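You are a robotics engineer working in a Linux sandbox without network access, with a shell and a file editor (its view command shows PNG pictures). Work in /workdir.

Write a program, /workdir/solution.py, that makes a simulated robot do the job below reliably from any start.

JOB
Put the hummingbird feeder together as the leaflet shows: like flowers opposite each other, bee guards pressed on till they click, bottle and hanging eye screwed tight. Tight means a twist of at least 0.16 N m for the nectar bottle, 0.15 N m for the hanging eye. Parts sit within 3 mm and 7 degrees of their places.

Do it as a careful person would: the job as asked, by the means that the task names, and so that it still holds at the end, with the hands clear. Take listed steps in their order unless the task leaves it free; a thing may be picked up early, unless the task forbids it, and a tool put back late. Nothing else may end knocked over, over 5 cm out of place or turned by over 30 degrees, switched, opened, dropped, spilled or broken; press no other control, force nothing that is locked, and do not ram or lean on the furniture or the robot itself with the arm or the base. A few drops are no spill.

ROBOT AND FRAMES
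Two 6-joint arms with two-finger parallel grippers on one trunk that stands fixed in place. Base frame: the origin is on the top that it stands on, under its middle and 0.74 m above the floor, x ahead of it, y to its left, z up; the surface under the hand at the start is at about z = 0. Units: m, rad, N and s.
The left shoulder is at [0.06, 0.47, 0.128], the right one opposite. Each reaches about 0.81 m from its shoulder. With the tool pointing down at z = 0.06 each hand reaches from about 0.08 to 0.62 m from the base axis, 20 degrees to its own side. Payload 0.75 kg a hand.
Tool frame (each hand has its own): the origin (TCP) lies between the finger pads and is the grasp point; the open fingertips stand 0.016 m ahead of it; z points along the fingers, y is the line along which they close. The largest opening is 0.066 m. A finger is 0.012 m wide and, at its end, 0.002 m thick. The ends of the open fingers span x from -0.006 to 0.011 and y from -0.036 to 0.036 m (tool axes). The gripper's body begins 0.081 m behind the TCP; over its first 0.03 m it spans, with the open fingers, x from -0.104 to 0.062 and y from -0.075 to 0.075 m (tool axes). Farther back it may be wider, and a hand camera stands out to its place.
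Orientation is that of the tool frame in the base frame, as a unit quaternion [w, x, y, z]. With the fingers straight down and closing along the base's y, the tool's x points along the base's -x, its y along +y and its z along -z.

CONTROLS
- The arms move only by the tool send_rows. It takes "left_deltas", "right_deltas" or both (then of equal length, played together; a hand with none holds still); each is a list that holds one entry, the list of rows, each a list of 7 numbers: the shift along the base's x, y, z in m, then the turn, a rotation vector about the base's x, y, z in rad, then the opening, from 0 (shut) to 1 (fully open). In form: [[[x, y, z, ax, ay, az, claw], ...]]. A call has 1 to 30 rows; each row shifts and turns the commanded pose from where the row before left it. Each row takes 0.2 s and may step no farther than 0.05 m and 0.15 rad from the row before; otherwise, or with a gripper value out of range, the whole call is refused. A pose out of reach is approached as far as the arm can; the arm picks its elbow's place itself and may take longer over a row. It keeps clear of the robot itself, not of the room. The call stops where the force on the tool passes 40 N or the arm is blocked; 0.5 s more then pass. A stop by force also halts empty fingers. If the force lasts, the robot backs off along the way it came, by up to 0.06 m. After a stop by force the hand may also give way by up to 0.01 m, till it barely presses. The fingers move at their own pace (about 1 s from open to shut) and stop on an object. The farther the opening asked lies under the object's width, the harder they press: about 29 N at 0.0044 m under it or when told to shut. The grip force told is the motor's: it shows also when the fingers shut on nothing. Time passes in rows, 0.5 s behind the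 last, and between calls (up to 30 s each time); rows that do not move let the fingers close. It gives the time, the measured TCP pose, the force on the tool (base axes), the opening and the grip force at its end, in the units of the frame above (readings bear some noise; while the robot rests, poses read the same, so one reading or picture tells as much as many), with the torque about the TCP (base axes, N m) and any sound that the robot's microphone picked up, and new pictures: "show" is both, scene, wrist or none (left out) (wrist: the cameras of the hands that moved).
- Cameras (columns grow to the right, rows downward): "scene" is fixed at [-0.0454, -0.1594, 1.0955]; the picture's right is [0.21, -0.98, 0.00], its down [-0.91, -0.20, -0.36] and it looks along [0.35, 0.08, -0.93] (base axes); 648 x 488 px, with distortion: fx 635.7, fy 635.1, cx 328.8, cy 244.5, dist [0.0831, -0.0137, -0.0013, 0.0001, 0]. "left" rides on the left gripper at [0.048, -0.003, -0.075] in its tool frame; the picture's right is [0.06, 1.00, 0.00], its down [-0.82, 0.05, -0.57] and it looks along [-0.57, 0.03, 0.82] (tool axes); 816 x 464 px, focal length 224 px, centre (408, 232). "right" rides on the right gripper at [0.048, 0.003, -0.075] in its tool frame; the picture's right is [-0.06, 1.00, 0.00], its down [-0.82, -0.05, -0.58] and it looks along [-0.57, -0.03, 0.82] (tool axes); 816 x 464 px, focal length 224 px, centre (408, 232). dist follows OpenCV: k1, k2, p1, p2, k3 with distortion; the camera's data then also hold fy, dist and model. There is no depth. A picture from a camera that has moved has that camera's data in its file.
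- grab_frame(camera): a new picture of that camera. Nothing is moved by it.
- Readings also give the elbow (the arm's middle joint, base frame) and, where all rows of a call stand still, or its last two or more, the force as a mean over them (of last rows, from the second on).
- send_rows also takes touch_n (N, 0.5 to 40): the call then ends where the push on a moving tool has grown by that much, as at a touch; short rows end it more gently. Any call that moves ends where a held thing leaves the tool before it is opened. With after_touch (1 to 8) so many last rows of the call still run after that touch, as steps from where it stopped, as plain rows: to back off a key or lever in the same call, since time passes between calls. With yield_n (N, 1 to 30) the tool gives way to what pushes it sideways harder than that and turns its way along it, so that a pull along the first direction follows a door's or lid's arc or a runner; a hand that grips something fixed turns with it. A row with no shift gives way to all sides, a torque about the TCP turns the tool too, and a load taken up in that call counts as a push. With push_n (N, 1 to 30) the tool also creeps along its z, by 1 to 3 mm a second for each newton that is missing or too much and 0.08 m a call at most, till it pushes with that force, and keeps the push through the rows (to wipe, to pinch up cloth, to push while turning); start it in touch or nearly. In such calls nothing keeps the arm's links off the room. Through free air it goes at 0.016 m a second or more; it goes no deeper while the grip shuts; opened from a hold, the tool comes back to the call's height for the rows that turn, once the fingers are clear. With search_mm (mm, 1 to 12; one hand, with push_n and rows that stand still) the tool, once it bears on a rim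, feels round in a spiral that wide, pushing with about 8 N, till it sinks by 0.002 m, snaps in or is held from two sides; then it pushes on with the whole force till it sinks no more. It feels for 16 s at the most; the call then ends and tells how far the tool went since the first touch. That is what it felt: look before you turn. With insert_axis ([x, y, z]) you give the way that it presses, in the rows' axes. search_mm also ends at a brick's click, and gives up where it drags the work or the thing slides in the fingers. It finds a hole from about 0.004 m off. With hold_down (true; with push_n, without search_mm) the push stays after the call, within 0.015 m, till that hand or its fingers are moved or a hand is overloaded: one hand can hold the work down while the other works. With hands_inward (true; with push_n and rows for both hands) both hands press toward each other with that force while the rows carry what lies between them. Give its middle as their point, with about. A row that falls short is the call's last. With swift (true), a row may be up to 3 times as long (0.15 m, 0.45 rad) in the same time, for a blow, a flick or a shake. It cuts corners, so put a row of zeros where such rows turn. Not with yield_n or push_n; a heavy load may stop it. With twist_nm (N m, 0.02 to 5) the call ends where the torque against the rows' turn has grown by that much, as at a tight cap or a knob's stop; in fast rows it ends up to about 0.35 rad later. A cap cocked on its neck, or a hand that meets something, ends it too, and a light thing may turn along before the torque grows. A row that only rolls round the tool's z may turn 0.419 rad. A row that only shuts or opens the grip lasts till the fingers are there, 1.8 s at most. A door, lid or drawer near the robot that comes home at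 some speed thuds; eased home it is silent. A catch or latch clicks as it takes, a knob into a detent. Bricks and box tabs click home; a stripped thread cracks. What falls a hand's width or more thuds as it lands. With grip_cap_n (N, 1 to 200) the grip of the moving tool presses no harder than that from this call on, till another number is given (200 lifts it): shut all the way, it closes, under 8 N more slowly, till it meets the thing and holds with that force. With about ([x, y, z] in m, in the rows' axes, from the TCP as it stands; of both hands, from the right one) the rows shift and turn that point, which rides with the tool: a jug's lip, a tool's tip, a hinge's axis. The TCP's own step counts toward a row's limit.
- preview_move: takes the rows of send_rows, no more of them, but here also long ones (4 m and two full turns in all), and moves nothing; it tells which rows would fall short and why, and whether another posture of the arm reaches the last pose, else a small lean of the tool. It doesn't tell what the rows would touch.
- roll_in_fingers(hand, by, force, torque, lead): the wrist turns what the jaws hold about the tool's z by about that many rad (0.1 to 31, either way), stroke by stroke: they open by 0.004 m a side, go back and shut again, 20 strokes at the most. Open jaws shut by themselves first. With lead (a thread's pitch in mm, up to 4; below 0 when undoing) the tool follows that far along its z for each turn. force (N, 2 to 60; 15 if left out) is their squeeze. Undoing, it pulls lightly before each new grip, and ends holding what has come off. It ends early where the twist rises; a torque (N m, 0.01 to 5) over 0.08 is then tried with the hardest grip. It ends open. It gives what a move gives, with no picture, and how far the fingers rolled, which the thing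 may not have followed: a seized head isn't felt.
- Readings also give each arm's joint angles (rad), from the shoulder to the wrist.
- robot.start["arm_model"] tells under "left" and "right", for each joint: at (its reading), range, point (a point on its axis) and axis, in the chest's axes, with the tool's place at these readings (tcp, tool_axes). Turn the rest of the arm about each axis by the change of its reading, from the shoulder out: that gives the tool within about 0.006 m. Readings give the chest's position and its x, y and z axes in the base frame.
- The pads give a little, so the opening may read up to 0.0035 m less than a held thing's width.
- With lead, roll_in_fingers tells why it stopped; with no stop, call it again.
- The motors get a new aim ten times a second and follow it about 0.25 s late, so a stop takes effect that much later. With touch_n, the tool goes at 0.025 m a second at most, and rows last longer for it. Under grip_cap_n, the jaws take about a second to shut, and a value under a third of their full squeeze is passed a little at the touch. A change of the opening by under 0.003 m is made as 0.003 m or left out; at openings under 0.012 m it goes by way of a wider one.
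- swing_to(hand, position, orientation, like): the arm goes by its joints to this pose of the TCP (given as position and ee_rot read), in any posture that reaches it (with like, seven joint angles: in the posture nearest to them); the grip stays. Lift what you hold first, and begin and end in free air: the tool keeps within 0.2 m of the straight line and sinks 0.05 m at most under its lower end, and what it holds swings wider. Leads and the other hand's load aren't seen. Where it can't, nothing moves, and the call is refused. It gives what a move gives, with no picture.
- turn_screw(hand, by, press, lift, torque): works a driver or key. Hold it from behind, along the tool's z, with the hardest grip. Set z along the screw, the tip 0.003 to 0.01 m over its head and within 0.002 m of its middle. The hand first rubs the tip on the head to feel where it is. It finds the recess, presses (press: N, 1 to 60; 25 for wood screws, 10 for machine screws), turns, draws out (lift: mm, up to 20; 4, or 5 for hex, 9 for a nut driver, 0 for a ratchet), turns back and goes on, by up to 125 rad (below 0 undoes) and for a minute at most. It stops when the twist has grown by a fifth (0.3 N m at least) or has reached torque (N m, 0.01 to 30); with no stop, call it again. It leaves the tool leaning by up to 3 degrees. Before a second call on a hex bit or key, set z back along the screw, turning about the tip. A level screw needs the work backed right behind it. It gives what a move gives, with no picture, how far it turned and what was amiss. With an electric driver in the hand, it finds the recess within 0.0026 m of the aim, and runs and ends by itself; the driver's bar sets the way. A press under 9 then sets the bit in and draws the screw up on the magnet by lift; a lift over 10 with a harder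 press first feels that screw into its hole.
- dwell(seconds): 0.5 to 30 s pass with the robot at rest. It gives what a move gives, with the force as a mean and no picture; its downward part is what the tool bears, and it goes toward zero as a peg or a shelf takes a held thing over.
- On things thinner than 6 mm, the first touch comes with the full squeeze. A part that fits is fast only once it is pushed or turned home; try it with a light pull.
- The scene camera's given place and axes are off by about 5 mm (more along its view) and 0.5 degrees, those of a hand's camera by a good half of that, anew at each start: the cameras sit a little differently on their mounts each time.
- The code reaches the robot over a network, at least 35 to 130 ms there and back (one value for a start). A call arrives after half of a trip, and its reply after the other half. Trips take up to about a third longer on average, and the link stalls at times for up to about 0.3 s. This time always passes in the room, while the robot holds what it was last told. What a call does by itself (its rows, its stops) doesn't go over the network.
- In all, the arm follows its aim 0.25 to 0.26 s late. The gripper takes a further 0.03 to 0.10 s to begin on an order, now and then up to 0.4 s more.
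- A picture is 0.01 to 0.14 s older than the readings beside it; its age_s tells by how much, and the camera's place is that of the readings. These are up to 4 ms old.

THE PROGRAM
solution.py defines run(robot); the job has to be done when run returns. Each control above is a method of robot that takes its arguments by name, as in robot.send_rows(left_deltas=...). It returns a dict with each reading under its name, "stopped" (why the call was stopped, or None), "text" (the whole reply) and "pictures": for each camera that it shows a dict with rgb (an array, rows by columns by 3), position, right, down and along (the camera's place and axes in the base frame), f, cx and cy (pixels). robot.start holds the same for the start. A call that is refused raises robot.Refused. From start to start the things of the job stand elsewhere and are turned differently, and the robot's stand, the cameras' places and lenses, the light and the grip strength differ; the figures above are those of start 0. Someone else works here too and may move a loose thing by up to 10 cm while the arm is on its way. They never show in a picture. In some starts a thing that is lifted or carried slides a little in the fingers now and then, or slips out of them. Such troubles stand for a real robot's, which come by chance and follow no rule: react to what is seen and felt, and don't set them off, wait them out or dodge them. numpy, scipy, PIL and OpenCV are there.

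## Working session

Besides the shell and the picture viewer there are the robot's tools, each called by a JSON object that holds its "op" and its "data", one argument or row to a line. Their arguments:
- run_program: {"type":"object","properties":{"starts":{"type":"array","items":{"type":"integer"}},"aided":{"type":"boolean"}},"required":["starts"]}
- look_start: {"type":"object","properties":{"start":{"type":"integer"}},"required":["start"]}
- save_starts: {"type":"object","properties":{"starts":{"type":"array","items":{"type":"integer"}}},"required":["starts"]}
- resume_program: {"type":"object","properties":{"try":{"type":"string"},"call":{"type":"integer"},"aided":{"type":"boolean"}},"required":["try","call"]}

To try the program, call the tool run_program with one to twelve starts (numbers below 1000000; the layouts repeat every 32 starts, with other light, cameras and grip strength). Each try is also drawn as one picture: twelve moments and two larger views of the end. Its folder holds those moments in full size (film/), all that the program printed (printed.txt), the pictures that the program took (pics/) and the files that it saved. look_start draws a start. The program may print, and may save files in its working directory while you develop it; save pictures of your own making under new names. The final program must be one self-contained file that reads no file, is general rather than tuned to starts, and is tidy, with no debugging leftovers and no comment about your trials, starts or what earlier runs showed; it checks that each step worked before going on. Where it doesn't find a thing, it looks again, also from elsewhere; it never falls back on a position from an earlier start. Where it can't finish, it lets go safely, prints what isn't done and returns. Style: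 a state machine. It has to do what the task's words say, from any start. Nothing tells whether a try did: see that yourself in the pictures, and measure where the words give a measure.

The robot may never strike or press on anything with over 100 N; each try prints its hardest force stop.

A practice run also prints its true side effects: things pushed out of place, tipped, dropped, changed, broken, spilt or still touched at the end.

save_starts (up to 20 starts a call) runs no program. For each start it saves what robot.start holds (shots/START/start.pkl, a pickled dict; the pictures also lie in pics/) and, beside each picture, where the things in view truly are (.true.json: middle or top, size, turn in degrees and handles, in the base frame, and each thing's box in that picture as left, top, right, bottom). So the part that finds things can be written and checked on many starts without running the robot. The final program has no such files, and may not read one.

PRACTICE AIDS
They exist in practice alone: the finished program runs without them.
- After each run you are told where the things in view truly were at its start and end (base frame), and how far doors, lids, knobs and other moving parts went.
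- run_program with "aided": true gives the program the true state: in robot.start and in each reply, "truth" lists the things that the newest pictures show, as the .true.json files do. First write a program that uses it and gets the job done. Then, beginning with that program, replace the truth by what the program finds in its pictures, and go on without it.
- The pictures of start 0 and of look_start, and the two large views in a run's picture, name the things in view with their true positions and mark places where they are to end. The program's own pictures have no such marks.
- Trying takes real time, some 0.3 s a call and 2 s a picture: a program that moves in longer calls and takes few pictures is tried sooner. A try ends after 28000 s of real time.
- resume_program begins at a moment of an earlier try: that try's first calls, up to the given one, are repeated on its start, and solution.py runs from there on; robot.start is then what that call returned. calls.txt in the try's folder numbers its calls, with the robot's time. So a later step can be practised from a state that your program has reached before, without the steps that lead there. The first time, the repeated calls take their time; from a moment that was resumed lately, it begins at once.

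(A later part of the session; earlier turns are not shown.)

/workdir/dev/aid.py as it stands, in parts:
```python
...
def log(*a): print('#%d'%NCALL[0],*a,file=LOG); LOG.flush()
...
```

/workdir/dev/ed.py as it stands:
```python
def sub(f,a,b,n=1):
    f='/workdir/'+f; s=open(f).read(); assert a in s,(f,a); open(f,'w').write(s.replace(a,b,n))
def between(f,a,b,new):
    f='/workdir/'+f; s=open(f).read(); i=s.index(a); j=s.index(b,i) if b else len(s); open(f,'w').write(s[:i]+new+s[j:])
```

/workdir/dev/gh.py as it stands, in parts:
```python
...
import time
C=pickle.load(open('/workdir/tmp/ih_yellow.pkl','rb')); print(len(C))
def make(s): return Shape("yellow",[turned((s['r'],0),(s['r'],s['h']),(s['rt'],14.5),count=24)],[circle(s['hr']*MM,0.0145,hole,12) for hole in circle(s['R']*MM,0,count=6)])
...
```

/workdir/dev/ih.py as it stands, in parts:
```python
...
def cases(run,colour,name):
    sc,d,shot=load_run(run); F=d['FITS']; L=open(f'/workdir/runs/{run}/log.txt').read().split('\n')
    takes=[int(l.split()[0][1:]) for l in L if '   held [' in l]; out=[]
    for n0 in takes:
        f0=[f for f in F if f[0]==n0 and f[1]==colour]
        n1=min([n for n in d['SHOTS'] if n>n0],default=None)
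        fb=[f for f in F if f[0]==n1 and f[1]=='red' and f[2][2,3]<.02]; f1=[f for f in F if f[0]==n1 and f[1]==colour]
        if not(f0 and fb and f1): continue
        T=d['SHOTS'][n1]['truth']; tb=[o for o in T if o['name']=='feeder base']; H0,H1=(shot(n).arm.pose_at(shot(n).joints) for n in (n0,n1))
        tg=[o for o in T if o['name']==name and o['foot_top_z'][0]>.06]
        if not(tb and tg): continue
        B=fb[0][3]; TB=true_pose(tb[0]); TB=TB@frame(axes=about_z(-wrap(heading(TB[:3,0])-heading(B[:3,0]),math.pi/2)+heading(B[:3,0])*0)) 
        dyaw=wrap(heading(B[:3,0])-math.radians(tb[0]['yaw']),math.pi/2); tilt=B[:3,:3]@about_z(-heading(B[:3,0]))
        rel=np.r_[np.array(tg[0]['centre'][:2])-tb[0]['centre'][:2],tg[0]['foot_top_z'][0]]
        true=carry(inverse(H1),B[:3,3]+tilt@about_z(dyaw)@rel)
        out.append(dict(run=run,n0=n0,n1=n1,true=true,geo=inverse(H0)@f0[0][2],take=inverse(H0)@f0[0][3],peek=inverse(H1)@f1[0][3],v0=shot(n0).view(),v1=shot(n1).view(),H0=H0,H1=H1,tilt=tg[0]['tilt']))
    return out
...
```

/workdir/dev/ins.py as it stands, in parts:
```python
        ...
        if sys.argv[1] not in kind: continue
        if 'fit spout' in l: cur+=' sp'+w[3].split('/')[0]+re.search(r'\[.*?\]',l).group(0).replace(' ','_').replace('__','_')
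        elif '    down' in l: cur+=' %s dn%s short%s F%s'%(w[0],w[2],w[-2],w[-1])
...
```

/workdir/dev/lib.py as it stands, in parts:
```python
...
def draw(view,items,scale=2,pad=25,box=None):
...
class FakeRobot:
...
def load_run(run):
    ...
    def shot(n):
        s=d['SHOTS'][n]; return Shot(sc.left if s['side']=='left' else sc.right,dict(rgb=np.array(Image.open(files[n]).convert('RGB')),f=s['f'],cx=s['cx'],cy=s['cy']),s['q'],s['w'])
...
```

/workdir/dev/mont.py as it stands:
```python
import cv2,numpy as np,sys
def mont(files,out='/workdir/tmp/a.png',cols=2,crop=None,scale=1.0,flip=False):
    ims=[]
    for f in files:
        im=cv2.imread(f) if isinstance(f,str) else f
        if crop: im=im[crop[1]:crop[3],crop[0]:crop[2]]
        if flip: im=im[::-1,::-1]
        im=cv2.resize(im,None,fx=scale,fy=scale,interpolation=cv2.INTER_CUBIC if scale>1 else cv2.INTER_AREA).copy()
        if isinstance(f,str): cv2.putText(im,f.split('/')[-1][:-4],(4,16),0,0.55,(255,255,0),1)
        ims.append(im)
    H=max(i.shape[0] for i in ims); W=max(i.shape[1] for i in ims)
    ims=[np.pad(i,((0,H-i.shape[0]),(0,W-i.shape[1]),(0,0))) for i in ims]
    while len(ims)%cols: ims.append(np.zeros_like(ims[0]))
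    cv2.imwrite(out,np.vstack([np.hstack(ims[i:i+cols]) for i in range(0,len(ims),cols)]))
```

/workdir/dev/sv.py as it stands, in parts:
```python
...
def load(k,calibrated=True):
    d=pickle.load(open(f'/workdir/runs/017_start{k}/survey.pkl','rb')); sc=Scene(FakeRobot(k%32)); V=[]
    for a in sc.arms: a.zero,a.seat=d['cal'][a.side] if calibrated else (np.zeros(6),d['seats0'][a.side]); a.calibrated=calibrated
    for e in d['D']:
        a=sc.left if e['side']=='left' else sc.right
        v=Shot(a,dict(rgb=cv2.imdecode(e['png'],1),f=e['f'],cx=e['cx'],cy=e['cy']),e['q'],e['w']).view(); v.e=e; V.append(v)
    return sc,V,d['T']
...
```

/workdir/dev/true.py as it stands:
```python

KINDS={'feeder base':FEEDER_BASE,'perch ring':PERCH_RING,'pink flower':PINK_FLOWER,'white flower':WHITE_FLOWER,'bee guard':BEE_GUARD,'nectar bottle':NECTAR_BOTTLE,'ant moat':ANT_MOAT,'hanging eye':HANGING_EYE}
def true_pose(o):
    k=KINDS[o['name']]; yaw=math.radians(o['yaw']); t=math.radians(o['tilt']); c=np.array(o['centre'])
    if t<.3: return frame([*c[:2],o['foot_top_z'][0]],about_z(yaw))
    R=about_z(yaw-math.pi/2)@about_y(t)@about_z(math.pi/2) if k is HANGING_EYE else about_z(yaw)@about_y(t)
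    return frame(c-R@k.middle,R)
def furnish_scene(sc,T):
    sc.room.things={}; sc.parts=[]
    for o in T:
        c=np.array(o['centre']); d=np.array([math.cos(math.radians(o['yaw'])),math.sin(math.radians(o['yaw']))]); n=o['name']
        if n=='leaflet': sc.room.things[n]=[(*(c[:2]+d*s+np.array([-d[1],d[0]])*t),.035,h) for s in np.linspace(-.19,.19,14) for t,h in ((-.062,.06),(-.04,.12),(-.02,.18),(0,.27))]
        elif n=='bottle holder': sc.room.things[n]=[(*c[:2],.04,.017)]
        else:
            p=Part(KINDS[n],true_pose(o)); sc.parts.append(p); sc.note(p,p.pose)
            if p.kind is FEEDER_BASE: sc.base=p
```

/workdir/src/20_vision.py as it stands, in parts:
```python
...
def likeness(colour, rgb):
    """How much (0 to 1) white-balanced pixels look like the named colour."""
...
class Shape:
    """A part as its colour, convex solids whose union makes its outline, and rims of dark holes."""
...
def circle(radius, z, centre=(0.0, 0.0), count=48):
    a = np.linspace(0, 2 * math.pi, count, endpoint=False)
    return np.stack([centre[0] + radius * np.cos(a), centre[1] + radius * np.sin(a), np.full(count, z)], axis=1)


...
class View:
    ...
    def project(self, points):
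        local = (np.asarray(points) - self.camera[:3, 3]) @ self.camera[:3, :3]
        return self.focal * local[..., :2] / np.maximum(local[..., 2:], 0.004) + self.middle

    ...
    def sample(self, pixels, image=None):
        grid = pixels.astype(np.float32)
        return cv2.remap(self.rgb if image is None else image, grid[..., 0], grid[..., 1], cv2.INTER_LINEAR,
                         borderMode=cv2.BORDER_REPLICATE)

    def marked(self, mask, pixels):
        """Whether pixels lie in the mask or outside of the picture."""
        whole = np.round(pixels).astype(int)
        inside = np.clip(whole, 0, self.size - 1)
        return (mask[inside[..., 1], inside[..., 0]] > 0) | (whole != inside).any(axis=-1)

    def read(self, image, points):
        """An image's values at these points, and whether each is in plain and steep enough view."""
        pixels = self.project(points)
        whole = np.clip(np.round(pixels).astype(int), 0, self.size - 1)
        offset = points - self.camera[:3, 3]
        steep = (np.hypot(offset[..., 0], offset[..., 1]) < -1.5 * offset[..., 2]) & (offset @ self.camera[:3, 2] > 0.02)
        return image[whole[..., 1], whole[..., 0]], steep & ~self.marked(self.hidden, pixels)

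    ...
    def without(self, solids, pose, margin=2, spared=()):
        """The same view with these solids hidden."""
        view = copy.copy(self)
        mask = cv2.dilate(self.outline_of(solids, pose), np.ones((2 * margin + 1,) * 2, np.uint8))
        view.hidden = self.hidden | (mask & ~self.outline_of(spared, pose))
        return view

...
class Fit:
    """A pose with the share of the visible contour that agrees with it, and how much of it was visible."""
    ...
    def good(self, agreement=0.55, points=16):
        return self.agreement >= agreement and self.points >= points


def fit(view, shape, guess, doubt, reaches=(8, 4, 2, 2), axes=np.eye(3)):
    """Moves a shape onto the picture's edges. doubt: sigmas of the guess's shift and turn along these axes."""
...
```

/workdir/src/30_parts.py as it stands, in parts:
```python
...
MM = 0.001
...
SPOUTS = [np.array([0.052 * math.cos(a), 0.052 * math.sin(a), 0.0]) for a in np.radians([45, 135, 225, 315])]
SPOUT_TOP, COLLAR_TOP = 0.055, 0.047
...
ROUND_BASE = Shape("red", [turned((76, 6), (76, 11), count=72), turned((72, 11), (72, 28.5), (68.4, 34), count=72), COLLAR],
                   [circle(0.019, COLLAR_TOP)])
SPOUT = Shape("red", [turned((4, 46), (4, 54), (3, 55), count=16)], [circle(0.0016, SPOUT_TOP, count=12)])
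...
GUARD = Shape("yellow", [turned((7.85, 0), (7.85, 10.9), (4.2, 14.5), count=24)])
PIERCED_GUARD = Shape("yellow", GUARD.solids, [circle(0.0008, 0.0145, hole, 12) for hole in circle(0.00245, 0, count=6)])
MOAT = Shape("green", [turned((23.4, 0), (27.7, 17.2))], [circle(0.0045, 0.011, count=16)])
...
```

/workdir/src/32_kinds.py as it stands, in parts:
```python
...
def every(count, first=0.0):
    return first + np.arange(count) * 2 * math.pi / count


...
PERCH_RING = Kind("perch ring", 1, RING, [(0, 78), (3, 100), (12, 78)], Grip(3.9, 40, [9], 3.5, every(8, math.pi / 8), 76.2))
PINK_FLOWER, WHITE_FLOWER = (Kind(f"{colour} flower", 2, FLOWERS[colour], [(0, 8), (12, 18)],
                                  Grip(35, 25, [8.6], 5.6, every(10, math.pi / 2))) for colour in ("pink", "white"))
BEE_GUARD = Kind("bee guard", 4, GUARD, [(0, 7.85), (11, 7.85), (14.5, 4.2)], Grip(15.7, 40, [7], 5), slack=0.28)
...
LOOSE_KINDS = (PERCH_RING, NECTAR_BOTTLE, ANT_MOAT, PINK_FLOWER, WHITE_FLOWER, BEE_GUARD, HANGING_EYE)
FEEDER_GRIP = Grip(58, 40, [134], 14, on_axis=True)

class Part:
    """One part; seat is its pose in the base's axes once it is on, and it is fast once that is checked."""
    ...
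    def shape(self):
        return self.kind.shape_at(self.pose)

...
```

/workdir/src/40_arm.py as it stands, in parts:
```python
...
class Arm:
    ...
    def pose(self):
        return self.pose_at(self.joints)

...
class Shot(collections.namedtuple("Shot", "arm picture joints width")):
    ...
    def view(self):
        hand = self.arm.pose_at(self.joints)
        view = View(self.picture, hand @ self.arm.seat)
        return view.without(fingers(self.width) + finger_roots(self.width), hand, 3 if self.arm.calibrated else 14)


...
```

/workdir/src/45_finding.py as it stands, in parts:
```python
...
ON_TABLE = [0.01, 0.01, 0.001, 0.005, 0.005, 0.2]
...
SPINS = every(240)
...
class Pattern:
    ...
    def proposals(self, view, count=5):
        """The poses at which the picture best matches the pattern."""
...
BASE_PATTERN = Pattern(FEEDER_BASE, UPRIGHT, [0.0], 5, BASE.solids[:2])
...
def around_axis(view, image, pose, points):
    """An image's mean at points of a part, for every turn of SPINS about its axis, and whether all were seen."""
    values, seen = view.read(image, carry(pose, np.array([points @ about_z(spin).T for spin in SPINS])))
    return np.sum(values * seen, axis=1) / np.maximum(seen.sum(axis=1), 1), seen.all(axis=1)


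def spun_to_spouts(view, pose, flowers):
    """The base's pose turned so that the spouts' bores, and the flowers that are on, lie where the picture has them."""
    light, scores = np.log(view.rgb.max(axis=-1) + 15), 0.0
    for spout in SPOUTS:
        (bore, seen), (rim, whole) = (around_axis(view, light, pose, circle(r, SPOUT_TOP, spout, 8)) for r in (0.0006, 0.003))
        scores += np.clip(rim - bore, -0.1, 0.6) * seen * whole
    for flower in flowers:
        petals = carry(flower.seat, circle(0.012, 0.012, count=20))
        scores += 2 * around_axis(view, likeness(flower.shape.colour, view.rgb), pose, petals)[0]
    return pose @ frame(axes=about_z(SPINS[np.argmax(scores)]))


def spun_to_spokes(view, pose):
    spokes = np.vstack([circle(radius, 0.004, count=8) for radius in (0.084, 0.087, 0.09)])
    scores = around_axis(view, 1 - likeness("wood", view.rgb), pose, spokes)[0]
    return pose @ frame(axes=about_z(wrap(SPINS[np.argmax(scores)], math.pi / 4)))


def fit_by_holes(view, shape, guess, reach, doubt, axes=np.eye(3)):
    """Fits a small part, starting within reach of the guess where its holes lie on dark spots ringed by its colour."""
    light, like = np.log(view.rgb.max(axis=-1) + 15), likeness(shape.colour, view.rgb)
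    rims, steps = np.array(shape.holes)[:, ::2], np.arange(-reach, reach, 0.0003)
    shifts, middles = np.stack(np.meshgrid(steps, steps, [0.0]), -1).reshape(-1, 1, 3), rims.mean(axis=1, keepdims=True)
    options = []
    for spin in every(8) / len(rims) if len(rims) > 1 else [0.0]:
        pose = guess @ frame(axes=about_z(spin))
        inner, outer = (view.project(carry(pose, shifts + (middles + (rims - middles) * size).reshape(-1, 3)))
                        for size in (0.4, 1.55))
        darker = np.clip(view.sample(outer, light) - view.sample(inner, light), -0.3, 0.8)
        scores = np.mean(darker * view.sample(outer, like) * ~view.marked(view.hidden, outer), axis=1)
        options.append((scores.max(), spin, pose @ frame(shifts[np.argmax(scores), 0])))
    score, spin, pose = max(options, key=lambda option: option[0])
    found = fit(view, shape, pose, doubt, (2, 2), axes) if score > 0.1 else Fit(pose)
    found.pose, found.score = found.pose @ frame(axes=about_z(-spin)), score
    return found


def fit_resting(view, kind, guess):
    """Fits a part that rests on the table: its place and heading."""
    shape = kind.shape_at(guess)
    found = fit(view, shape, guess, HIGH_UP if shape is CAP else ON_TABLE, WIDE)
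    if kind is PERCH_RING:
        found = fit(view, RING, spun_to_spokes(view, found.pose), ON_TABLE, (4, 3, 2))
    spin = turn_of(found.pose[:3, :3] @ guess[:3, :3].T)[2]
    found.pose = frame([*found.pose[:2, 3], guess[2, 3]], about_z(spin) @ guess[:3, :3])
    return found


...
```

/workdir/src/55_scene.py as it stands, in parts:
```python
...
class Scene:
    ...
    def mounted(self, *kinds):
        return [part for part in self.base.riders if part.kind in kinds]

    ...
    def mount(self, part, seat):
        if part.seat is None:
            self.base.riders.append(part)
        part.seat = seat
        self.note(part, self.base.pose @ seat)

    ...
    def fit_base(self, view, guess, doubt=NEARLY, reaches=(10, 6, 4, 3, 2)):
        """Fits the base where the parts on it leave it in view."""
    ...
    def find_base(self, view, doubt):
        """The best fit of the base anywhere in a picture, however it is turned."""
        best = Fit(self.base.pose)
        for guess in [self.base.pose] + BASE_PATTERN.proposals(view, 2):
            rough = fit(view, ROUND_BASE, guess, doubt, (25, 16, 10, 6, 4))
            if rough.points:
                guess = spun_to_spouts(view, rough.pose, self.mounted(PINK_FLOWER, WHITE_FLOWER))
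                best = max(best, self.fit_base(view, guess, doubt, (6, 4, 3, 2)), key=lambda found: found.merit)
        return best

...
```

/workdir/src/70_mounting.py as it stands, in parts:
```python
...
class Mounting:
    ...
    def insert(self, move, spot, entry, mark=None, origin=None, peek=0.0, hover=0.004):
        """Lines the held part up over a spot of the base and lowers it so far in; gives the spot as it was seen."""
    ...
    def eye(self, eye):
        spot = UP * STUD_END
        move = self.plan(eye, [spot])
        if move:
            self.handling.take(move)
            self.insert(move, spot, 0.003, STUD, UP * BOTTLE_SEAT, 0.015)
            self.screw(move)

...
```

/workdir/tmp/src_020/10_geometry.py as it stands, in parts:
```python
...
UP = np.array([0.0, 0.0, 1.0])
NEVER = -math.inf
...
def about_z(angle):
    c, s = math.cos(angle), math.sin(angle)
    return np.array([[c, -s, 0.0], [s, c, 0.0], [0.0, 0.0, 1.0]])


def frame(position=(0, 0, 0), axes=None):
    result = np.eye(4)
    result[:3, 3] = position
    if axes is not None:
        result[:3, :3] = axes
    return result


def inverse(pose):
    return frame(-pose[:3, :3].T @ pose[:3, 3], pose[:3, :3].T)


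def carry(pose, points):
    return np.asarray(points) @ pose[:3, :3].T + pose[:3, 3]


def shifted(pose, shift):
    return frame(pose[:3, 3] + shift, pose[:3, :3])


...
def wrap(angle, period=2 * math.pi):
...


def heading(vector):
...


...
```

```bash
cd /workdir/dev; cat > gh2.py <<'EOF'
from lib import *
C=pickle.load(open('/workdir/tmp/ih_yellow.pkl','rb'))
doubt=[0.002,0.001,0.001,0.01,0.04,0.1]; R=[]
for c in C:
  for v,H in((c['v0'],c['H0']),(c['v1'],c['H1'])):
    f=fit_by_holes(v,PIERCED_GUARD,H@c['geo'],0.003,doubt,H[:3,:3]); R.append((f.score,f.agreement,v,f.pose,c['run']))
R.sort(key=lambda r:r[0]); print([(round(r[0],2),round(r[1],2)) for r in R])
ims=[]
for r in R[:15]+R[-3:]:
    im=draw(r[2],[(GUARD,r[3])],4,box=(372,150,444,240)); cv2.putText(im,'%s %.2f'%(r[4][3:],r[0]),(3,16),0,.5,(255,255,0),1); ims.append(im)
mont(ims,cols=6)
EOF
OMP_NUM_THREADS=1 python3 gh2.py
```

```text
[(np.float32(0.02), 0.0), (np.float32(0.03), 0.0), (np.float32(0.04), 0.0), (np.float32(0.05), 0.0), (np.float32(0.06), 0.0), (np.float32(0.06), 0.0), (np.float32(0.08), 0.0), (np.float32(0.09), 0.0), (np.float32(0.09), 0.0), (np.float32(0.1), 0.0), (np.float32(0.1), 0.6), (np.float32(0.11), 0.6), (np.float32(0.13), 0.63), (np.float32(0.13), 0.53), (np.float32(0.14), 0.52), (np.float32(0.14), 0.52), (np.float32(0.15), 0.71), (np.float32(0.15), 0.54), (np.float32(0.17), 0.7), (np.float32(0.18), 0.66), (np.float32(0.2), 0.71), (np.float32(0.2), 0.67), (np.float32(0.21), 0.73), (np.float32(0.22), 0.7), (np.float32(0.23), 0.75), (np.float32(0.23), 0.75), (np.float32(0.24), 0.74), (np.float32(0.25), 0.6), (np.float32(0.25), 0.66), (np.float32(0.25), 0.74), (np.float32(0.26), 0.64), (np.float32(0.26), 0.73), (np.float32(0.27), 0.67), (np.float32(0.27), 0.72), (np.float32(0.27), 0.7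), (np.float32(0.27), 0.76), (np.float32(0.27), 0.75), (np.float32(0.28), 0.73), (np.float32(0.29), 0.75), (np.float32(0.29), 0.77), (np.float32(0.31), 0.77), (np.float32(0.33), 0.71), (np.float32(0.33), 0.7), (np.float32(0.34), 0.79), (np.float32(0.34), 0.8), (np.float32(0.35), 0.68), (np.float32(0.35), 0.83), (np.float32(0.35), 0.78), (np.float32(0.35), 0.72), (np.float32(0.36), 0.8), (np.float32(0.36), 0.85), (np.float32(0.36), 0.73), (np.float32(0.36), 0.73), (np.float32(0.37), 0.8), (np.float32(0.38), 0.75), (np.float32(0.4), 0.82), (np.float32(0.4), 0.81), (np.float32(0.4), 0.76), (np.float32(0.4), 0.8), (np.float32(0.42), 0.75), (np.float32(0.42), 0.79), (np.float32(0.42), 0.77), (np.float32(0.42), 0.72), (np.float32(0.42), 0.7), (np.float32(0.42), 0.77), (np.float32(0.42), 0.68), (np.float32(0.43), 0.76), (np.float32(0.44), 0.67), (np.float32(0.45), 0.81), (np.float32(0.46), 0.77), (np.float32(0.46), 0.81), (np.float32(0.46), 0.79), (np.float32(0.49), 0.77), (np.float32(0.52), 0.8), (np.float32(0.52), 0.78), (np.float32(0.54), 0.81), (np.float32(0.56), 0.78), (np.float32(0.57), 0.68), (np.float32(0.57), 0.74), (np.float32(0.57), 0.81), (np.float32(0.57), 0.76), (np.float32(0.57), 0.76), (np.float32(0.59), 0.63), (np.float32(0.59), 0.85), (np.float32(0.59), 0.68), (np.float32(0.59), 0.63), (np.float32(0.6), 0.8), (np.float32(0.63), 0.8), (np.float32(0.65), 0.75), (np.float32(0.65), 0.64), (np.float32(0.66), 0.7), (np.float32(0.69), 0.84)]
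```

View /workdir/tmp/a.png

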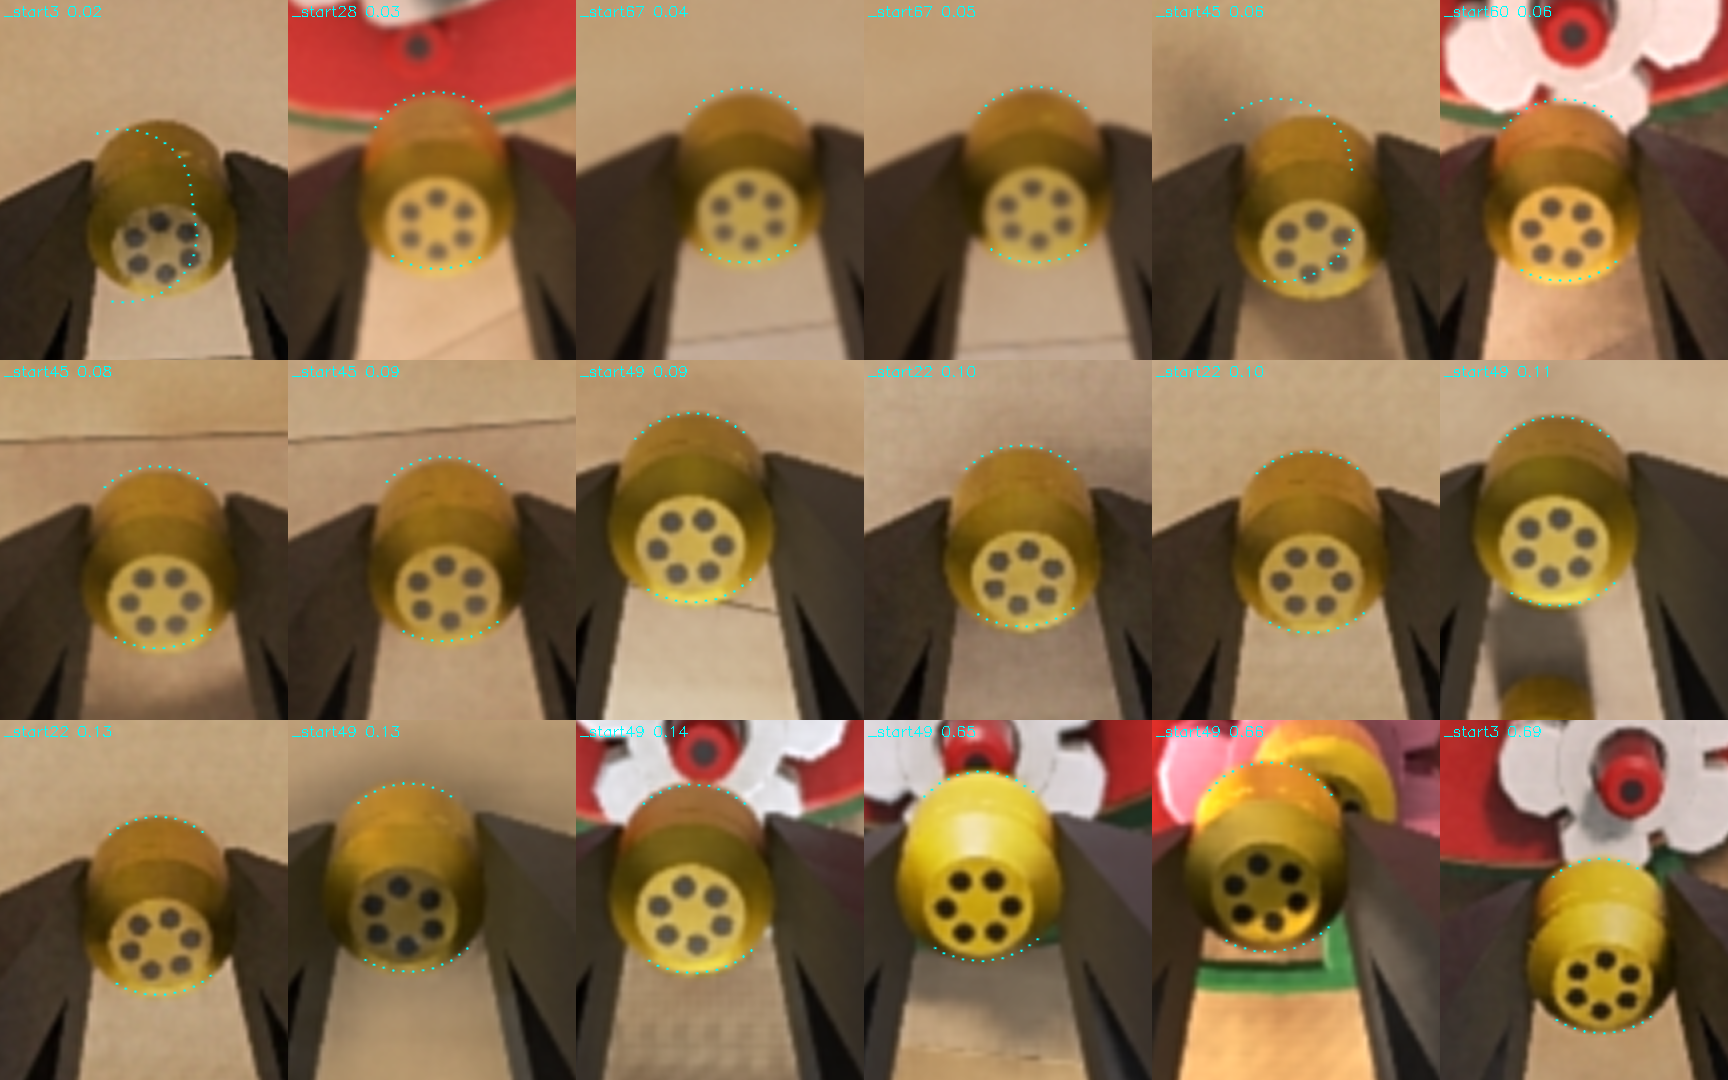

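```bash
cd /workdir; cat > tmp/p.py <<'EOF'
import sys; sys.path.insert(0,'/workdir/dev')
from ed import *
between('src/45_finding.py','def fit_by_holes(','def fit_resting(','''def fit_holes(view, shape, guess, reach):
    """Shifts a small part across its axis, by up to reach, till its holes lie on dark spots that its colour rings."""
    light, like = np.log(view.rgb.max(axis=-1) + 15), likeness(shape.colour, view.rgb)
    rims, steps = np.array(shape.holes), np.arange(-reach, reach, 0.0002)
    shifts, middles = np.stack(np.meshgrid(steps, steps, [0.0]), -1).reshape(-1, 1, 3), rims.mean(axis=1, keepdims=True)
    best = (NEVER, None)
    for spin in every(6) / len(rims) if len(rims) > 1 else [0.0]:
        inner, outer = (view.project(carry(guess, shifts + (middles + (rims - middles) * size).reshape(-1, 3) @ about_z(spin)))
                        for size in (0.55, 1.5))
        darker = np.clip(view.sample(outer, light) - view.sample(inner, light), 0.0, 1.0) * ~view.marked(view.hidden, outer)
        scores = np.mean(np.sqrt(darker) * (1 + view.sample(outer, like)), axis=1)
        k = np.argmax(scores)
        found = Fit(guess @ frame(shifts[k, 0]), np.mean(darker[k] > 0.15), darker.shape[1])
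        best = max(best, (scores[k], found), key=lambda option: option[0])
    return best[1]


''')
sub('src/30_parts.py','circle(0.0008, 0.0145, hole, 12)','circle(0.0008, 0.0145, hole, 6)')
EOF
python3 tmp/p.py; cd dev; cat > gh.py <<'EOF'
from lib import *
import time
C=pickle.load(open('/workdir/tmp/ih_yellow.pkl','rb')); print(len(C))
for R,hr in ((2.3,.8),(2.45,.8),(2.6,.8),(2.45,.7),(2.45,.9)):
  S=Shape("yellow",GUARD.solids,[circle(hr*MM,0.0145,hole,6) for hole in circle(R*MM,0,count=6)])
  E0=[];E1=[];A=[];D=[];B=[]
  for c in C:
    t=time.time(); geo=shifted(c['geo'],[0,c['take'][1,3]-c['geo'][1,3],0])
    f0=fit_holes(c['v0'],S,c['H0']@geo,0.003); h=inverse(c['H0'])@f0.pose
    f1=fit_holes(c['v1'],S,c['H1']@geo,0.003); h1=inverse(c['H1'])@f1.pose
    g=fit(c['v0'],GUARD,c['H0']@geo,[.003,.003,.0001,.001,.001,.001],(6,3,2,2),c['H0'][:3,:3]); D.append(h[:3,3]-(inverse(c['H0'])@g.pose)[:3,3])
    E0.append(h[:3,3]-c['true']); E1.append(h1[:3,3]-c['true']); A.append((f0.agreement,f1.agreement,time.time()-t))
    B.append([fit_holes(c['v1'],S,c['H1']@shifted(h1,[s,0,0]),0.002).agreement for s in(-.004,-.003,.003,.004)])
  print(R,hr)
  for k,E in(('take',E0),('peek',E1),('diff',np.array(E1)-E0),('vs outline',D)):
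    E=np.array(E)*1000; print('  ',k,'mean',E.mean(0).round(2),'sd',E.std(0).round(2),'max',np.abs(E).max(0).round(1))
  print('  ',np.min(A,0),np.mean(A,0),'wrong',np.max(B,0),np.mean(B,0))
EOF
OMP_NUM_THREADS=1 python3 gh.py
```

```text
46
2.3 0.8
   take mean [0.   0.11 0.44] sd [0.68 1.37 1.02] max [1.5 4.4 2.4]
   peek mean [-0.    0.1   0.44] sd [0.76 1.38 1.02] max [1.9 4.6 2.4]
   diff mean [-0.   -0.01 -0.  ] sd [0.21 0.1  0.  ] max [1.  0.2 0. ]
   vs outline mean [ 0.2   0.03 -0.  ] sd [0.11 0.12 0.  ] max [0.4 0.3 0. ]
   [0.3056 0.3889 0.1282] [0.7566 0.8007 0.1324] wrong [0.5833 0.8611 0.5833 0.5556] [0.4064 0.4662 0.439  0.3605]
2.45 0.8
   take mean [-0.    0.12  0.44] sd [0.7  1.37 1.02] max [1.5 4.4 2.4]
   peek mean [-0.    0.1   0.44] sd [0.76 1.37 1.02] max [1.9 4.4 2.4]
   diff mean [ 0.   -0.02 -0.  ] sd [0.2  0.08 0.  ] max [1.  0.2 0. ]
   vs outline mean [ 0.2   0.03 -0.  ] sd [0.13 0.11 0.  ] max [0.5 0.3 0. ]
   [0.6667 0.6389 0.1241] [0.9118 0.9547 0.1288] wrong [0.5833 0.9444 0.6667 0.5   ] [0.4149 0.4867 0.4577 0.3641]
2.6 0.8
   take mean [-0.02  0.11  0.44] sd [0.71 1.36 1.02] max [1.5 4.4 2.4]
   peek mean [-0.    0.1   0.44] sd [0.77 1.37 1.02] max [1.9 4.4 2.4]
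   diff mean [ 0.02 -0.01 -0.  ] sd [0.21 0.07 0.  ] max [1.  0.2 0. ]
   vs outline mean [ 0.18  0.02 -0.  ] sd [0.13 0.1  0.  ] max [0.5 0.3 0. ]
   [0.8889 0.9167 0.1228] [0.9843 0.9921 0.1279] wrong [0.5833 1.     0.8056 0.4722] [0.4197 0.5187 0.4662 0.3581]
2.45 0.7
   take mean [-0.    0.11  0.44] sd [0.7  1.37 1.02] max [1.5 4.4 2.4]
   peek mean [0.01 0.11 0.44] sd [0.77 1.37 1.02] max [1.9 4.4 2.4]
   diff mean [ 0.01 -0.   -0.  ] sd [0.2 0.1 0. ] max [1.  0.2 0. ]
   vs outline mean [ 0.2   0.02 -0.  ] sd [0.13 0.11 0.  ] max [0.5 0.3 0. ]
   [0.6111 0.5556 0.1193] [0.8418 0.8702 0.1273] wrong [0.6389 0.8889 0.6944 0.4722] [0.3992 0.4704 0.4155 0.3502]
2.45 0.9
   take mean [-0.03  0.11  0.44] sd [0.71 1.36 1.02] max [1.5 4.4 2.4]
   peek mean [-0.01  0.1   0.44] sd [0.77 1.37 1.02] max [1.9 4.4 2.4]
   diff mean [ 0.02 -0.01 -0.  ] sd [0.19 0.07 0.  ] max [1.  0.2 0. ]
   vs outline mean [ 0.17  0.02 -0.  ] sd [0.12 0.11 0.  ] max [0.5 0.3 0. ]
   [0.75   0.7222 0.1237] [0.9517 0.9589 0.1277] wrong [0.6111 1.     0.75   0.5   ] [0.4257 0.4994 0.4752 0.3611]
```

```bash
cd /workdir; sed -i 's/circle(0.00245, 0, count=6)/circle(0.00265, 0, count=6)/' src/30_parts.py; cd dev; cat > sp.py <<'EOF'
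from lib import *
ims=[]
for r in sorted(glob.glob('/workdir/runs/022_*')):
    run=r.split('/')[-1]; sc,d,shot=load_run(run)
    L=[l for l in open(r+'/log.txt') if 'fit spout' in l]; ns=[int(l.split()[0][1:]) for l in L]
    for n in ns[:8]:
        f=[f for f in d['FITS'] if f[0]==n and f[1]=='red'][-1]; v=shot(n).view()
        y=[f for f in d['FITS'] if f[0]==n and f[1]=='yellow']
        v=v.without(GUARD.solids,y[0][3]); g=fit_holes(v,SPOUT,f[2],0.005)
        print(run,n,'%.2f'%f[4],((f[3]-f[2])[:2,3]*1000).round(1),'%.2f'%g.agreement,((g.pose-f[2])[:2,3]*1000).round(1))
        c=v.project(carry(f[2],UP*0.055)).round()
        im=draw(v,[(SPOUT,g.pose)],4,box=(c[0]-24,c[1]-28,c[0]+24,c[1]+22)); cv2.putText(im,'%s %d %.2f'%(run[9:],n,g.agreement),(3,16),0,.5,(255,255,0),1); ims.append(im)
mont(ims,cols=9)
EOF
OMP_NUM_THREADS=1 python3 sp.py
```

```text
022_start32 261 0.81 [-0.4  0.4] 1.00 [-0.4  0.6]
022_start32 290 0.55 [0.2 0.5] 1.00 [-0.1  0.8]
022_start32 320 0.74 [ 0.3 -0.2] 1.00 [0.2 0.2]
022_start32 376 0.00 [0. 0.] 0.50 [-2.1 -1.9]
022_start32 385 0.16 [ 0.1 -0.2] 0.92 [-1.8 -1.6]
022_start32 392 0.17 [-0.  0.] 1.00 [-2.6 -1.2]
022_start32 400 0.16 [-0.6  0.8] 0.92 [-3.3 -0.3]
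022_start32 407 0.14 [-0.5  1. ] 0.83 [-3.6  0.1]
022_start45 201 0.87 [0.3 0.3] 1.00 [0.2 0.4]
022_start45 230 0.50 [-0.5  0.2] 1.00 [-0.4  0.2]
022_start45 258 0.61 [ 0.2 -0.3] 1.00 [ 0.2 -0. ]
022_start45 286 0.77 [-0.4 -0.3] 1.00 [-0.4 -0.4]
022_start49 235 0.22 [ 0.5 -0.1] 0.92 [ 0.8 -5.6]
022_start49 247 0.55 [-0.4  0.7] 1.00 [-0.6  0.6]
022_start49 285 0.76 [0.5 0.2] 0.50 [-0.9  0.4]
022_start49 319 0.60 [0.4 1.9] 1.00 [-0.3  2.7]
022_start49 347 0.54 [ 0.  -0.6] 1.00 [-0.2 -0.3]
022_start49 406 0.40 [ 0.1 -0.6] 1.00 [-0.1 -0.4]
022_start49 461 0.00 [0. 0.] 0.50 [ 0.5 -0.3]
022_start49 518 0.00 [0. 0.] 0.50 [-4.3 -1.8]
022_start60 221 0.76 [ 0.3 -0.1] 1.00 [ 0.4 -0.1]
022_start60 253 0.52 [0.2 0.5] 1.00 [0.7 0.6]
022_start60 322 0.68 [-0.5  0.1] 0.92 [-0.2  0.1]
022_start60 351 0.57 [-0.5 -0.5] 1.00 [-0.5 -0.5]
022_start67 257 0.31 [ 0.2 -0.4] 1.00 [0.  0.2]
022_start67 314 0.55 [-0.3 -1.1] 1.00 [-0.5 -1. ]
022_start67 349 0.86 [0.4 0.5] 0.67 [0.5 1. ]
022_start67 384 0.43 [-0.4  0.3] 1.00 [-0.7  0.7]
022_start67 417 0.75 [-0.6 -0.2] 1.00 [-0.6 -0.1]
022_start74 211 0.58 [-0.3 -0.4] 1.00 [-0.2 -0.4]
022_start74 242 0.82 [ 0.3 -0.3] 1.00 [ 0.4 -0.4]
022_start74 271 0.48 [0.3 0.3] 1.00 [0.4 0.4]
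022_start74 301 0.82 [-0.5  0.5] 1.00 [-0.3  0.6]
```

View /workdir/tmp/a.png

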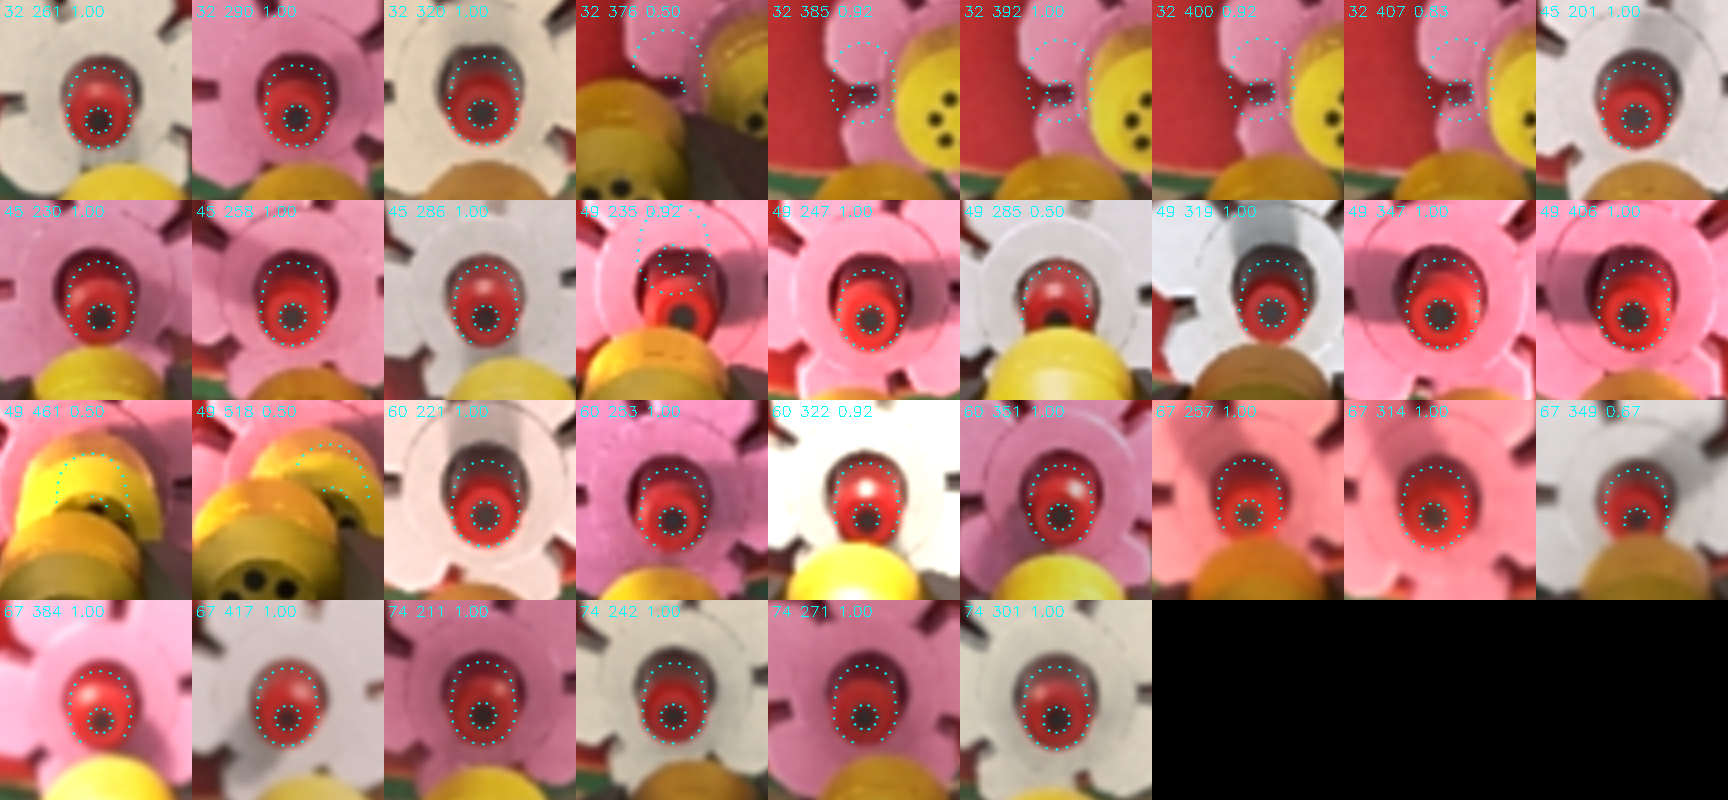

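```bash
cd /workdir; cat > tmp/p.py <<'EOF'
import sys; sys.path.insert(0,'/workdir/dev')
from ed import *
between('src/45_finding.py','def fit_holes(','def fit_resting(','''def fit_holes(view, shape, guess, reach):
    """Shifts a small part across its axis, by up to reach, till its holes lie on dark spots that its colour rings."""
    light, like = np.log(view.rgb.max(axis=-1) + 15), likeness(shape.colour, view.rgb)
    rims, steps = np.array(shape.holes), np.arange(-reach, reach, 0.0002)
    shifts, middles = np.stack(np.meshgrid(steps, steps, [0.0]), -1).reshape(-1, 1, 3), rims.mean(axis=1, keepdims=True)
    best = (NEVER, None)
    for spin in every(6) / len(rims) if len(rims) > 1 else [0.0]:
        inner, outer = (view.project(carry(guess, shifts + (middles + (rims - middles) * size).reshape(-1, 3) @ about_z(spin)))
                        for size in (0.55, 1.5))
        darker = np.clip(view.sample(outer, light) - view.sample(inner, light), 0.0, 1.0) * ~view.marked(view.hidden, outer)
        tinted = view.sample(outer, like) - view.sample(inner, like)
        scores = np.mean(np.sqrt(darker) * (0.5 + tinted), axis=1)
        k = np.argmax(scores)
        found = Fit(guess @ frame(shifts[k, 0]), np.mean((darker[k] > 0.12) & (tinted[k] > -0.05)), darker.shape[1])
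        best = max(best, (scores[k], found), key=lambda option: option[0])
    return best[1]


''')
between('src/45_finding.py','def spun_to_spouts(','def spun_to_spokes(','''def spun_to_spouts(view, pose, riders):
    """The base's pose, turned as little as has the spouts' bores and the parts on them where the picture does."""
    light, scores = np.log(view.rgb.max(axis=-1) + 15), 0.15 * np.cos(SPINS)
    for spout in SPOUTS:
        (bore, seen), (rim, whole) = (around_axis(view, light, pose, circle(r, SPOUT_TOP, spout, 8)) for r in (0.0006, 0.003))
        scores += np.clip(rim - bore, -0.1, 0.6) * seen * whole
    for rider in riders:
        like, (*_, z, radius) = likeness(rider.shape.colour, view.rgb), rider.kind.discs[1]
        inside, outside = (around_axis(view, like, pose, carry(rider.seat, circle(radius * size, z)))[0] for size in (0.8, 1.2))
        scores += 2 * (inside - outside)
    return pose @ frame(axes=about_z(SPINS[np.argmax(scores)]))


''')
sub('src/55_scene.py','''        for guess in [self.base.pose] + BASE_PATTERN.proposals(view, 2):
            rough = fit(view, ROUND_BASE, guess, doubt, (25, 16, 10, 6, 4))
            if rough.points:
                guess = spun_to_spouts(view, rough.pose, self.mounted(PINK_FLOWER, WHITE_FLOWER))
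''','''        for guess in [self.base.pose] + BASE_PATTERN.proposals(view, 2):
            rough = fit(view, ROUND_BASE, frame(guess[:3, 3], self.base.pose[:3, :3]), doubt, (25, 16, 10, 6, 4))
            if rough.points:
                guess = spun_to_spouts(view, rough.pose, self.mounted(*ON_SPOUTS))
''')
sub('src/32_kinds.py','FEEDER_GRIP =','ON_SPOUTS = (PINK_FLOWER, WHITE_FLOWER, BEE_GUARD)\nFEEDER_GRIP =')
sub('src/30_parts.py','PIERCED_GUARD = Shape("yellow", GUARD.solids,','SIEVE = Shape("yellow", [],')
EOF
python3 tmp/p.py; cd dev; cat > sp2.py <<'EOF'
# replay: base spin from the riders on every picture that had a base fit; holes on spouts and guards
from lib import *
import re
for r in sorted(glob.glob('/workdir/runs/022_*')):
    run=r.split('/')[-1]; sc,d,shot=load_run(run); out=[]; L=open(r+'/log.txt').read().split('\n')
    ev=[]
    for l in L:
        m=re.match(r'#(\d+)\s+ON (pink flower|white flower|bee guard) T\((\S+) (\S+) z(\d+) yaw(\S+) tilt(\d+)\) T\((\S+) (\S+) z0 yaw(\S+) ',l)
        if m and int(m[7])<5: ev.append((int(m[1]),m[2],heading([int(m[3])-int(m[8]),int(m[4])-int(m[9])])-math.radians(int(m[10]))))
    stop=min([int(l.split()[0][1:]) for l in L if 'TAKE bottle' in l and int(l.split()[0][1:])>ev[-1][0]]+[9999])
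    near=[];far=[]
    for n,s in d['SHOTS'].items():
        tb=[o for o in s['truth'] or [] if o['name']=='feeder base']
        if n<ev[3][0] or n>stop or not tb: continue
        sc.base.riders=[]; TB=true_pose(tb[0]); sc.base.pose=TB
        p=Part(PERCH_RING,np.eye(4)); sc.mount(p,frame(UP*.011))
        for m,name,a in ev:
            if m<=n:
                k=round(a/(math.pi/2)-.5)%4; sc.mount(Part(KINDS[name],np.eye(4)),frame(SPOUTS[k]+UP*(.046 if 'guard' in name else .034)))
        v=shot(n).view(); f=fit(v,ROUND_BASE,TB,ON_TABLE,(10,6,4)); f=sc.fit_base(v,f.pose)
        if not f.good(.45,60) or v.read(v.hidden,TB[None,:3,3])[1].sum()==0: continue
        g=spun_to_spouts(v,f.pose@frame(axes=about_z(.3)),sc.mounted(*ON_SPOUTS))
        e=round(math.degrees(wrap(heading(g[:3,0])-heading(TB[:3,0]))),1); (near if v.camera[2,3]<.22 else far).append(e)
    print(run,'near',near,'\n   far',far)
EOF
OMP_NUM_THREADS=1 python3 sp2.py;  OMP_NUM_THREADS=1 python3 sp.py | cut -c5- | paste - - 
```

```text
022_start32 near [-0.4, -2.1, -0.5, -0.4, -0.7, -2.1, -1.5, -2.0, -2.0, -1.8, -0.2, -1.8, -0.3, -1.2, -0.1, -0.8, 0.0, -2.4, -0.3, -1.4, -1.6, -2.5, -0.1, -0.6, -2.0, -0.5, -0.4, -0.7, -2.0, -1.5, -1.0, -1.4, -0.5] 
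   far [1.0, -1.1, 0.9, -0.7, -1.3, -0.5, 0.1, -1.9, -2.2, -1.2, 0.2, -0.1, -0.2, -0.7, -2.9, -1.0, -0.0, -0.7, -0.5, 1.2, -1.0, 1.1, -1.3, -0.1, 4.5, 0.1, -0.4, -0.8, -1.2, -0.4, 1.0]
022_start45 near [-0.6, 0.9, -0.7, 0.9, 0.9, -0.5, -1.4, 0.0, -1.2, -2.3, 0.2, 0.2, 0.1, -0.0, -0.8, -180.0, -1.2, -0.3] 
   far []
022_start49 near [-1.4, 0.3, -0.9, -0.8, 0.7, 0.8, 0.7, -1.0, 1.3, -0.1, -0.2, -0.7, -0.4, -1.3, -0.7, 179.6, -0.0, 179.9, -1.0, -0.5, -1.1, -0.5, -2.0, -0.3, 0.7, -1.5, 0.5, -0.7, -0.2, 0.1, 0.2, -0.6, -0.5, -0.2, -0.3, -0.1, -0.4, -1.4, -0.5, -0.4, -1.1, -0.3, -0.6, -0.5, -1.2, 0.5, -0.0, 0.5, 0.2, 0.5, 0.6, -0.9, -0.6, -0.8, 0.2, -0.3] 
   far [-1.9, -1.2, -0.9, -1.5, 0.1, -0.5, -0.1, -0.2, 0.9, -0.2, -0.7, -0.2, -0.0, -0.6, -0.3, 0.2, -1.9, 0.1, -2.4, 0.4, -1.1, 0.4, -0.8]
022_start60 near [0.6, 0.5, 0.7, -0.8, 0.6, -0.6, -0.0, 0.1, -0.4, -0.3, -2.2, 0.2, -0.2, -0.2, 0.6, -1.3, 179.3, 1.3, 1.4] 
   far [-0.7, -1.4, -0.8, -1.1, 0.2, -0.2]
022_start67 near [-0.5, -0.2, 0.3, -1.2, -1.0, 0.3, -0.7, 0.8, -0.7, 0.1, -0.2, 0.6, 2.6, 0.4, 0.7, 0.7, -179.3, 0.3, -0.0] 
   far [5.2, 1.3, 0.9, -1.3, 0.2, 0.1]
022_start74 near [0.2, -1.1, -1.1, -1.1, -1.2, -1.5, -1.6, -1.4, 0.6, -0.1, -1.6, -0.3, -1.2, 179.0, 0.2, -1.1] 
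   far []
start32 261 0.81 [-0.4  0.4] 1.00 [-0.4  0.4]	start32 290 0.55 [0.2 0.5] 1.00 [0.1 0.8]
start32 320 0.74 [ 0.3 -0.2] 1.00 [-0.   0.2]	start32 376 0.00 [0. 0.] 0.42 [-4.4  3.2]
start32 385 0.16 [ 0.1 -0.2] 0.25 [-1.8 -2.8]	start32 392 0.17 [-0.  0.] 0.08 [-2.2 -2.7]
start32 400 0.16 [-0.6  0.8] 0.08 [-2.9 -1.8]	start32 407 0.14 [-0.5  1. ] 0.00 [-1.  -2.7]
start45 201 0.87 [0.3 0.3] 1.00 [0.2 0.4]	start45 230 0.50 [-0.5  0.2] 1.00 [-0.2  0.2]
start45 258 0.61 [ 0.2 -0.3] 1.00 [ 0.2 -0. ]	start45 286 0.77 [-0.4 -0.3] 1.00 [-0.6 -0.2]
start49 235 0.22 [ 0.5 -0.1] 0.58 [-1.   0.7]	start49 247 0.55 [-0.4  0.7] 1.00 [-0.7  0.7]
start49 285 0.76 [0.5 0.2] 0.33 [-1.4 -0. ]	start49 319 0.60 [0.4 1.9] 1.00 [-0.3  2.7]
start49 347 0.54 [ 0.  -0.6] 1.00 [-0.2 -0.3]	start49 406 0.40 [ 0.1 -0.6] 1.00 [-0.1 -0.4]
start49 461 0.00 [0. 0.] 0.50 [ 0.5 -0.3]	start49 518 0.00 [0. 0.] 0.50 [-4.3 -1.8]
start60 221 0.76 [ 0.3 -0.1] 1.00 [ 0.4 -0.1]	start60 253 0.52 [0.2 0.5] 1.00 [0.7 0.4]
start60 322 0.68 [-0.5  0.1] 0.83 [-0.1  0.4]	start60 351 0.57 [-0.5 -0.5] 1.00 [-0.5 -0.5]
start67 257 0.31 [ 0.2 -0.4] 1.00 [0.  0.2]	start67 314 0.55 [-0.3 -1.1] 1.00 [-0.7 -0.9]
start67 349 0.86 [0.4 0.5] 0.67 [0.7 1.1]	start67 384 0.43 [-0.4  0.3] 1.00 [-0.9  1.1]
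start67 417 0.75 [-0.6 -0.2] 1.00 [-0.2 -0.2]	start74 211 0.58 [-0.3 -0.4] 1.00 [-0.2 -0.4]
start74 242 0.82 [ 0.3 -0.3] 1.00 [ 0.4 -0.4]	start74 271 0.48 [0.3 0.3] 1.00 [0.4 0.2]
start74 301 0.82 [-0.5  0.5] 1.00 [-0.3  0.6]	
```

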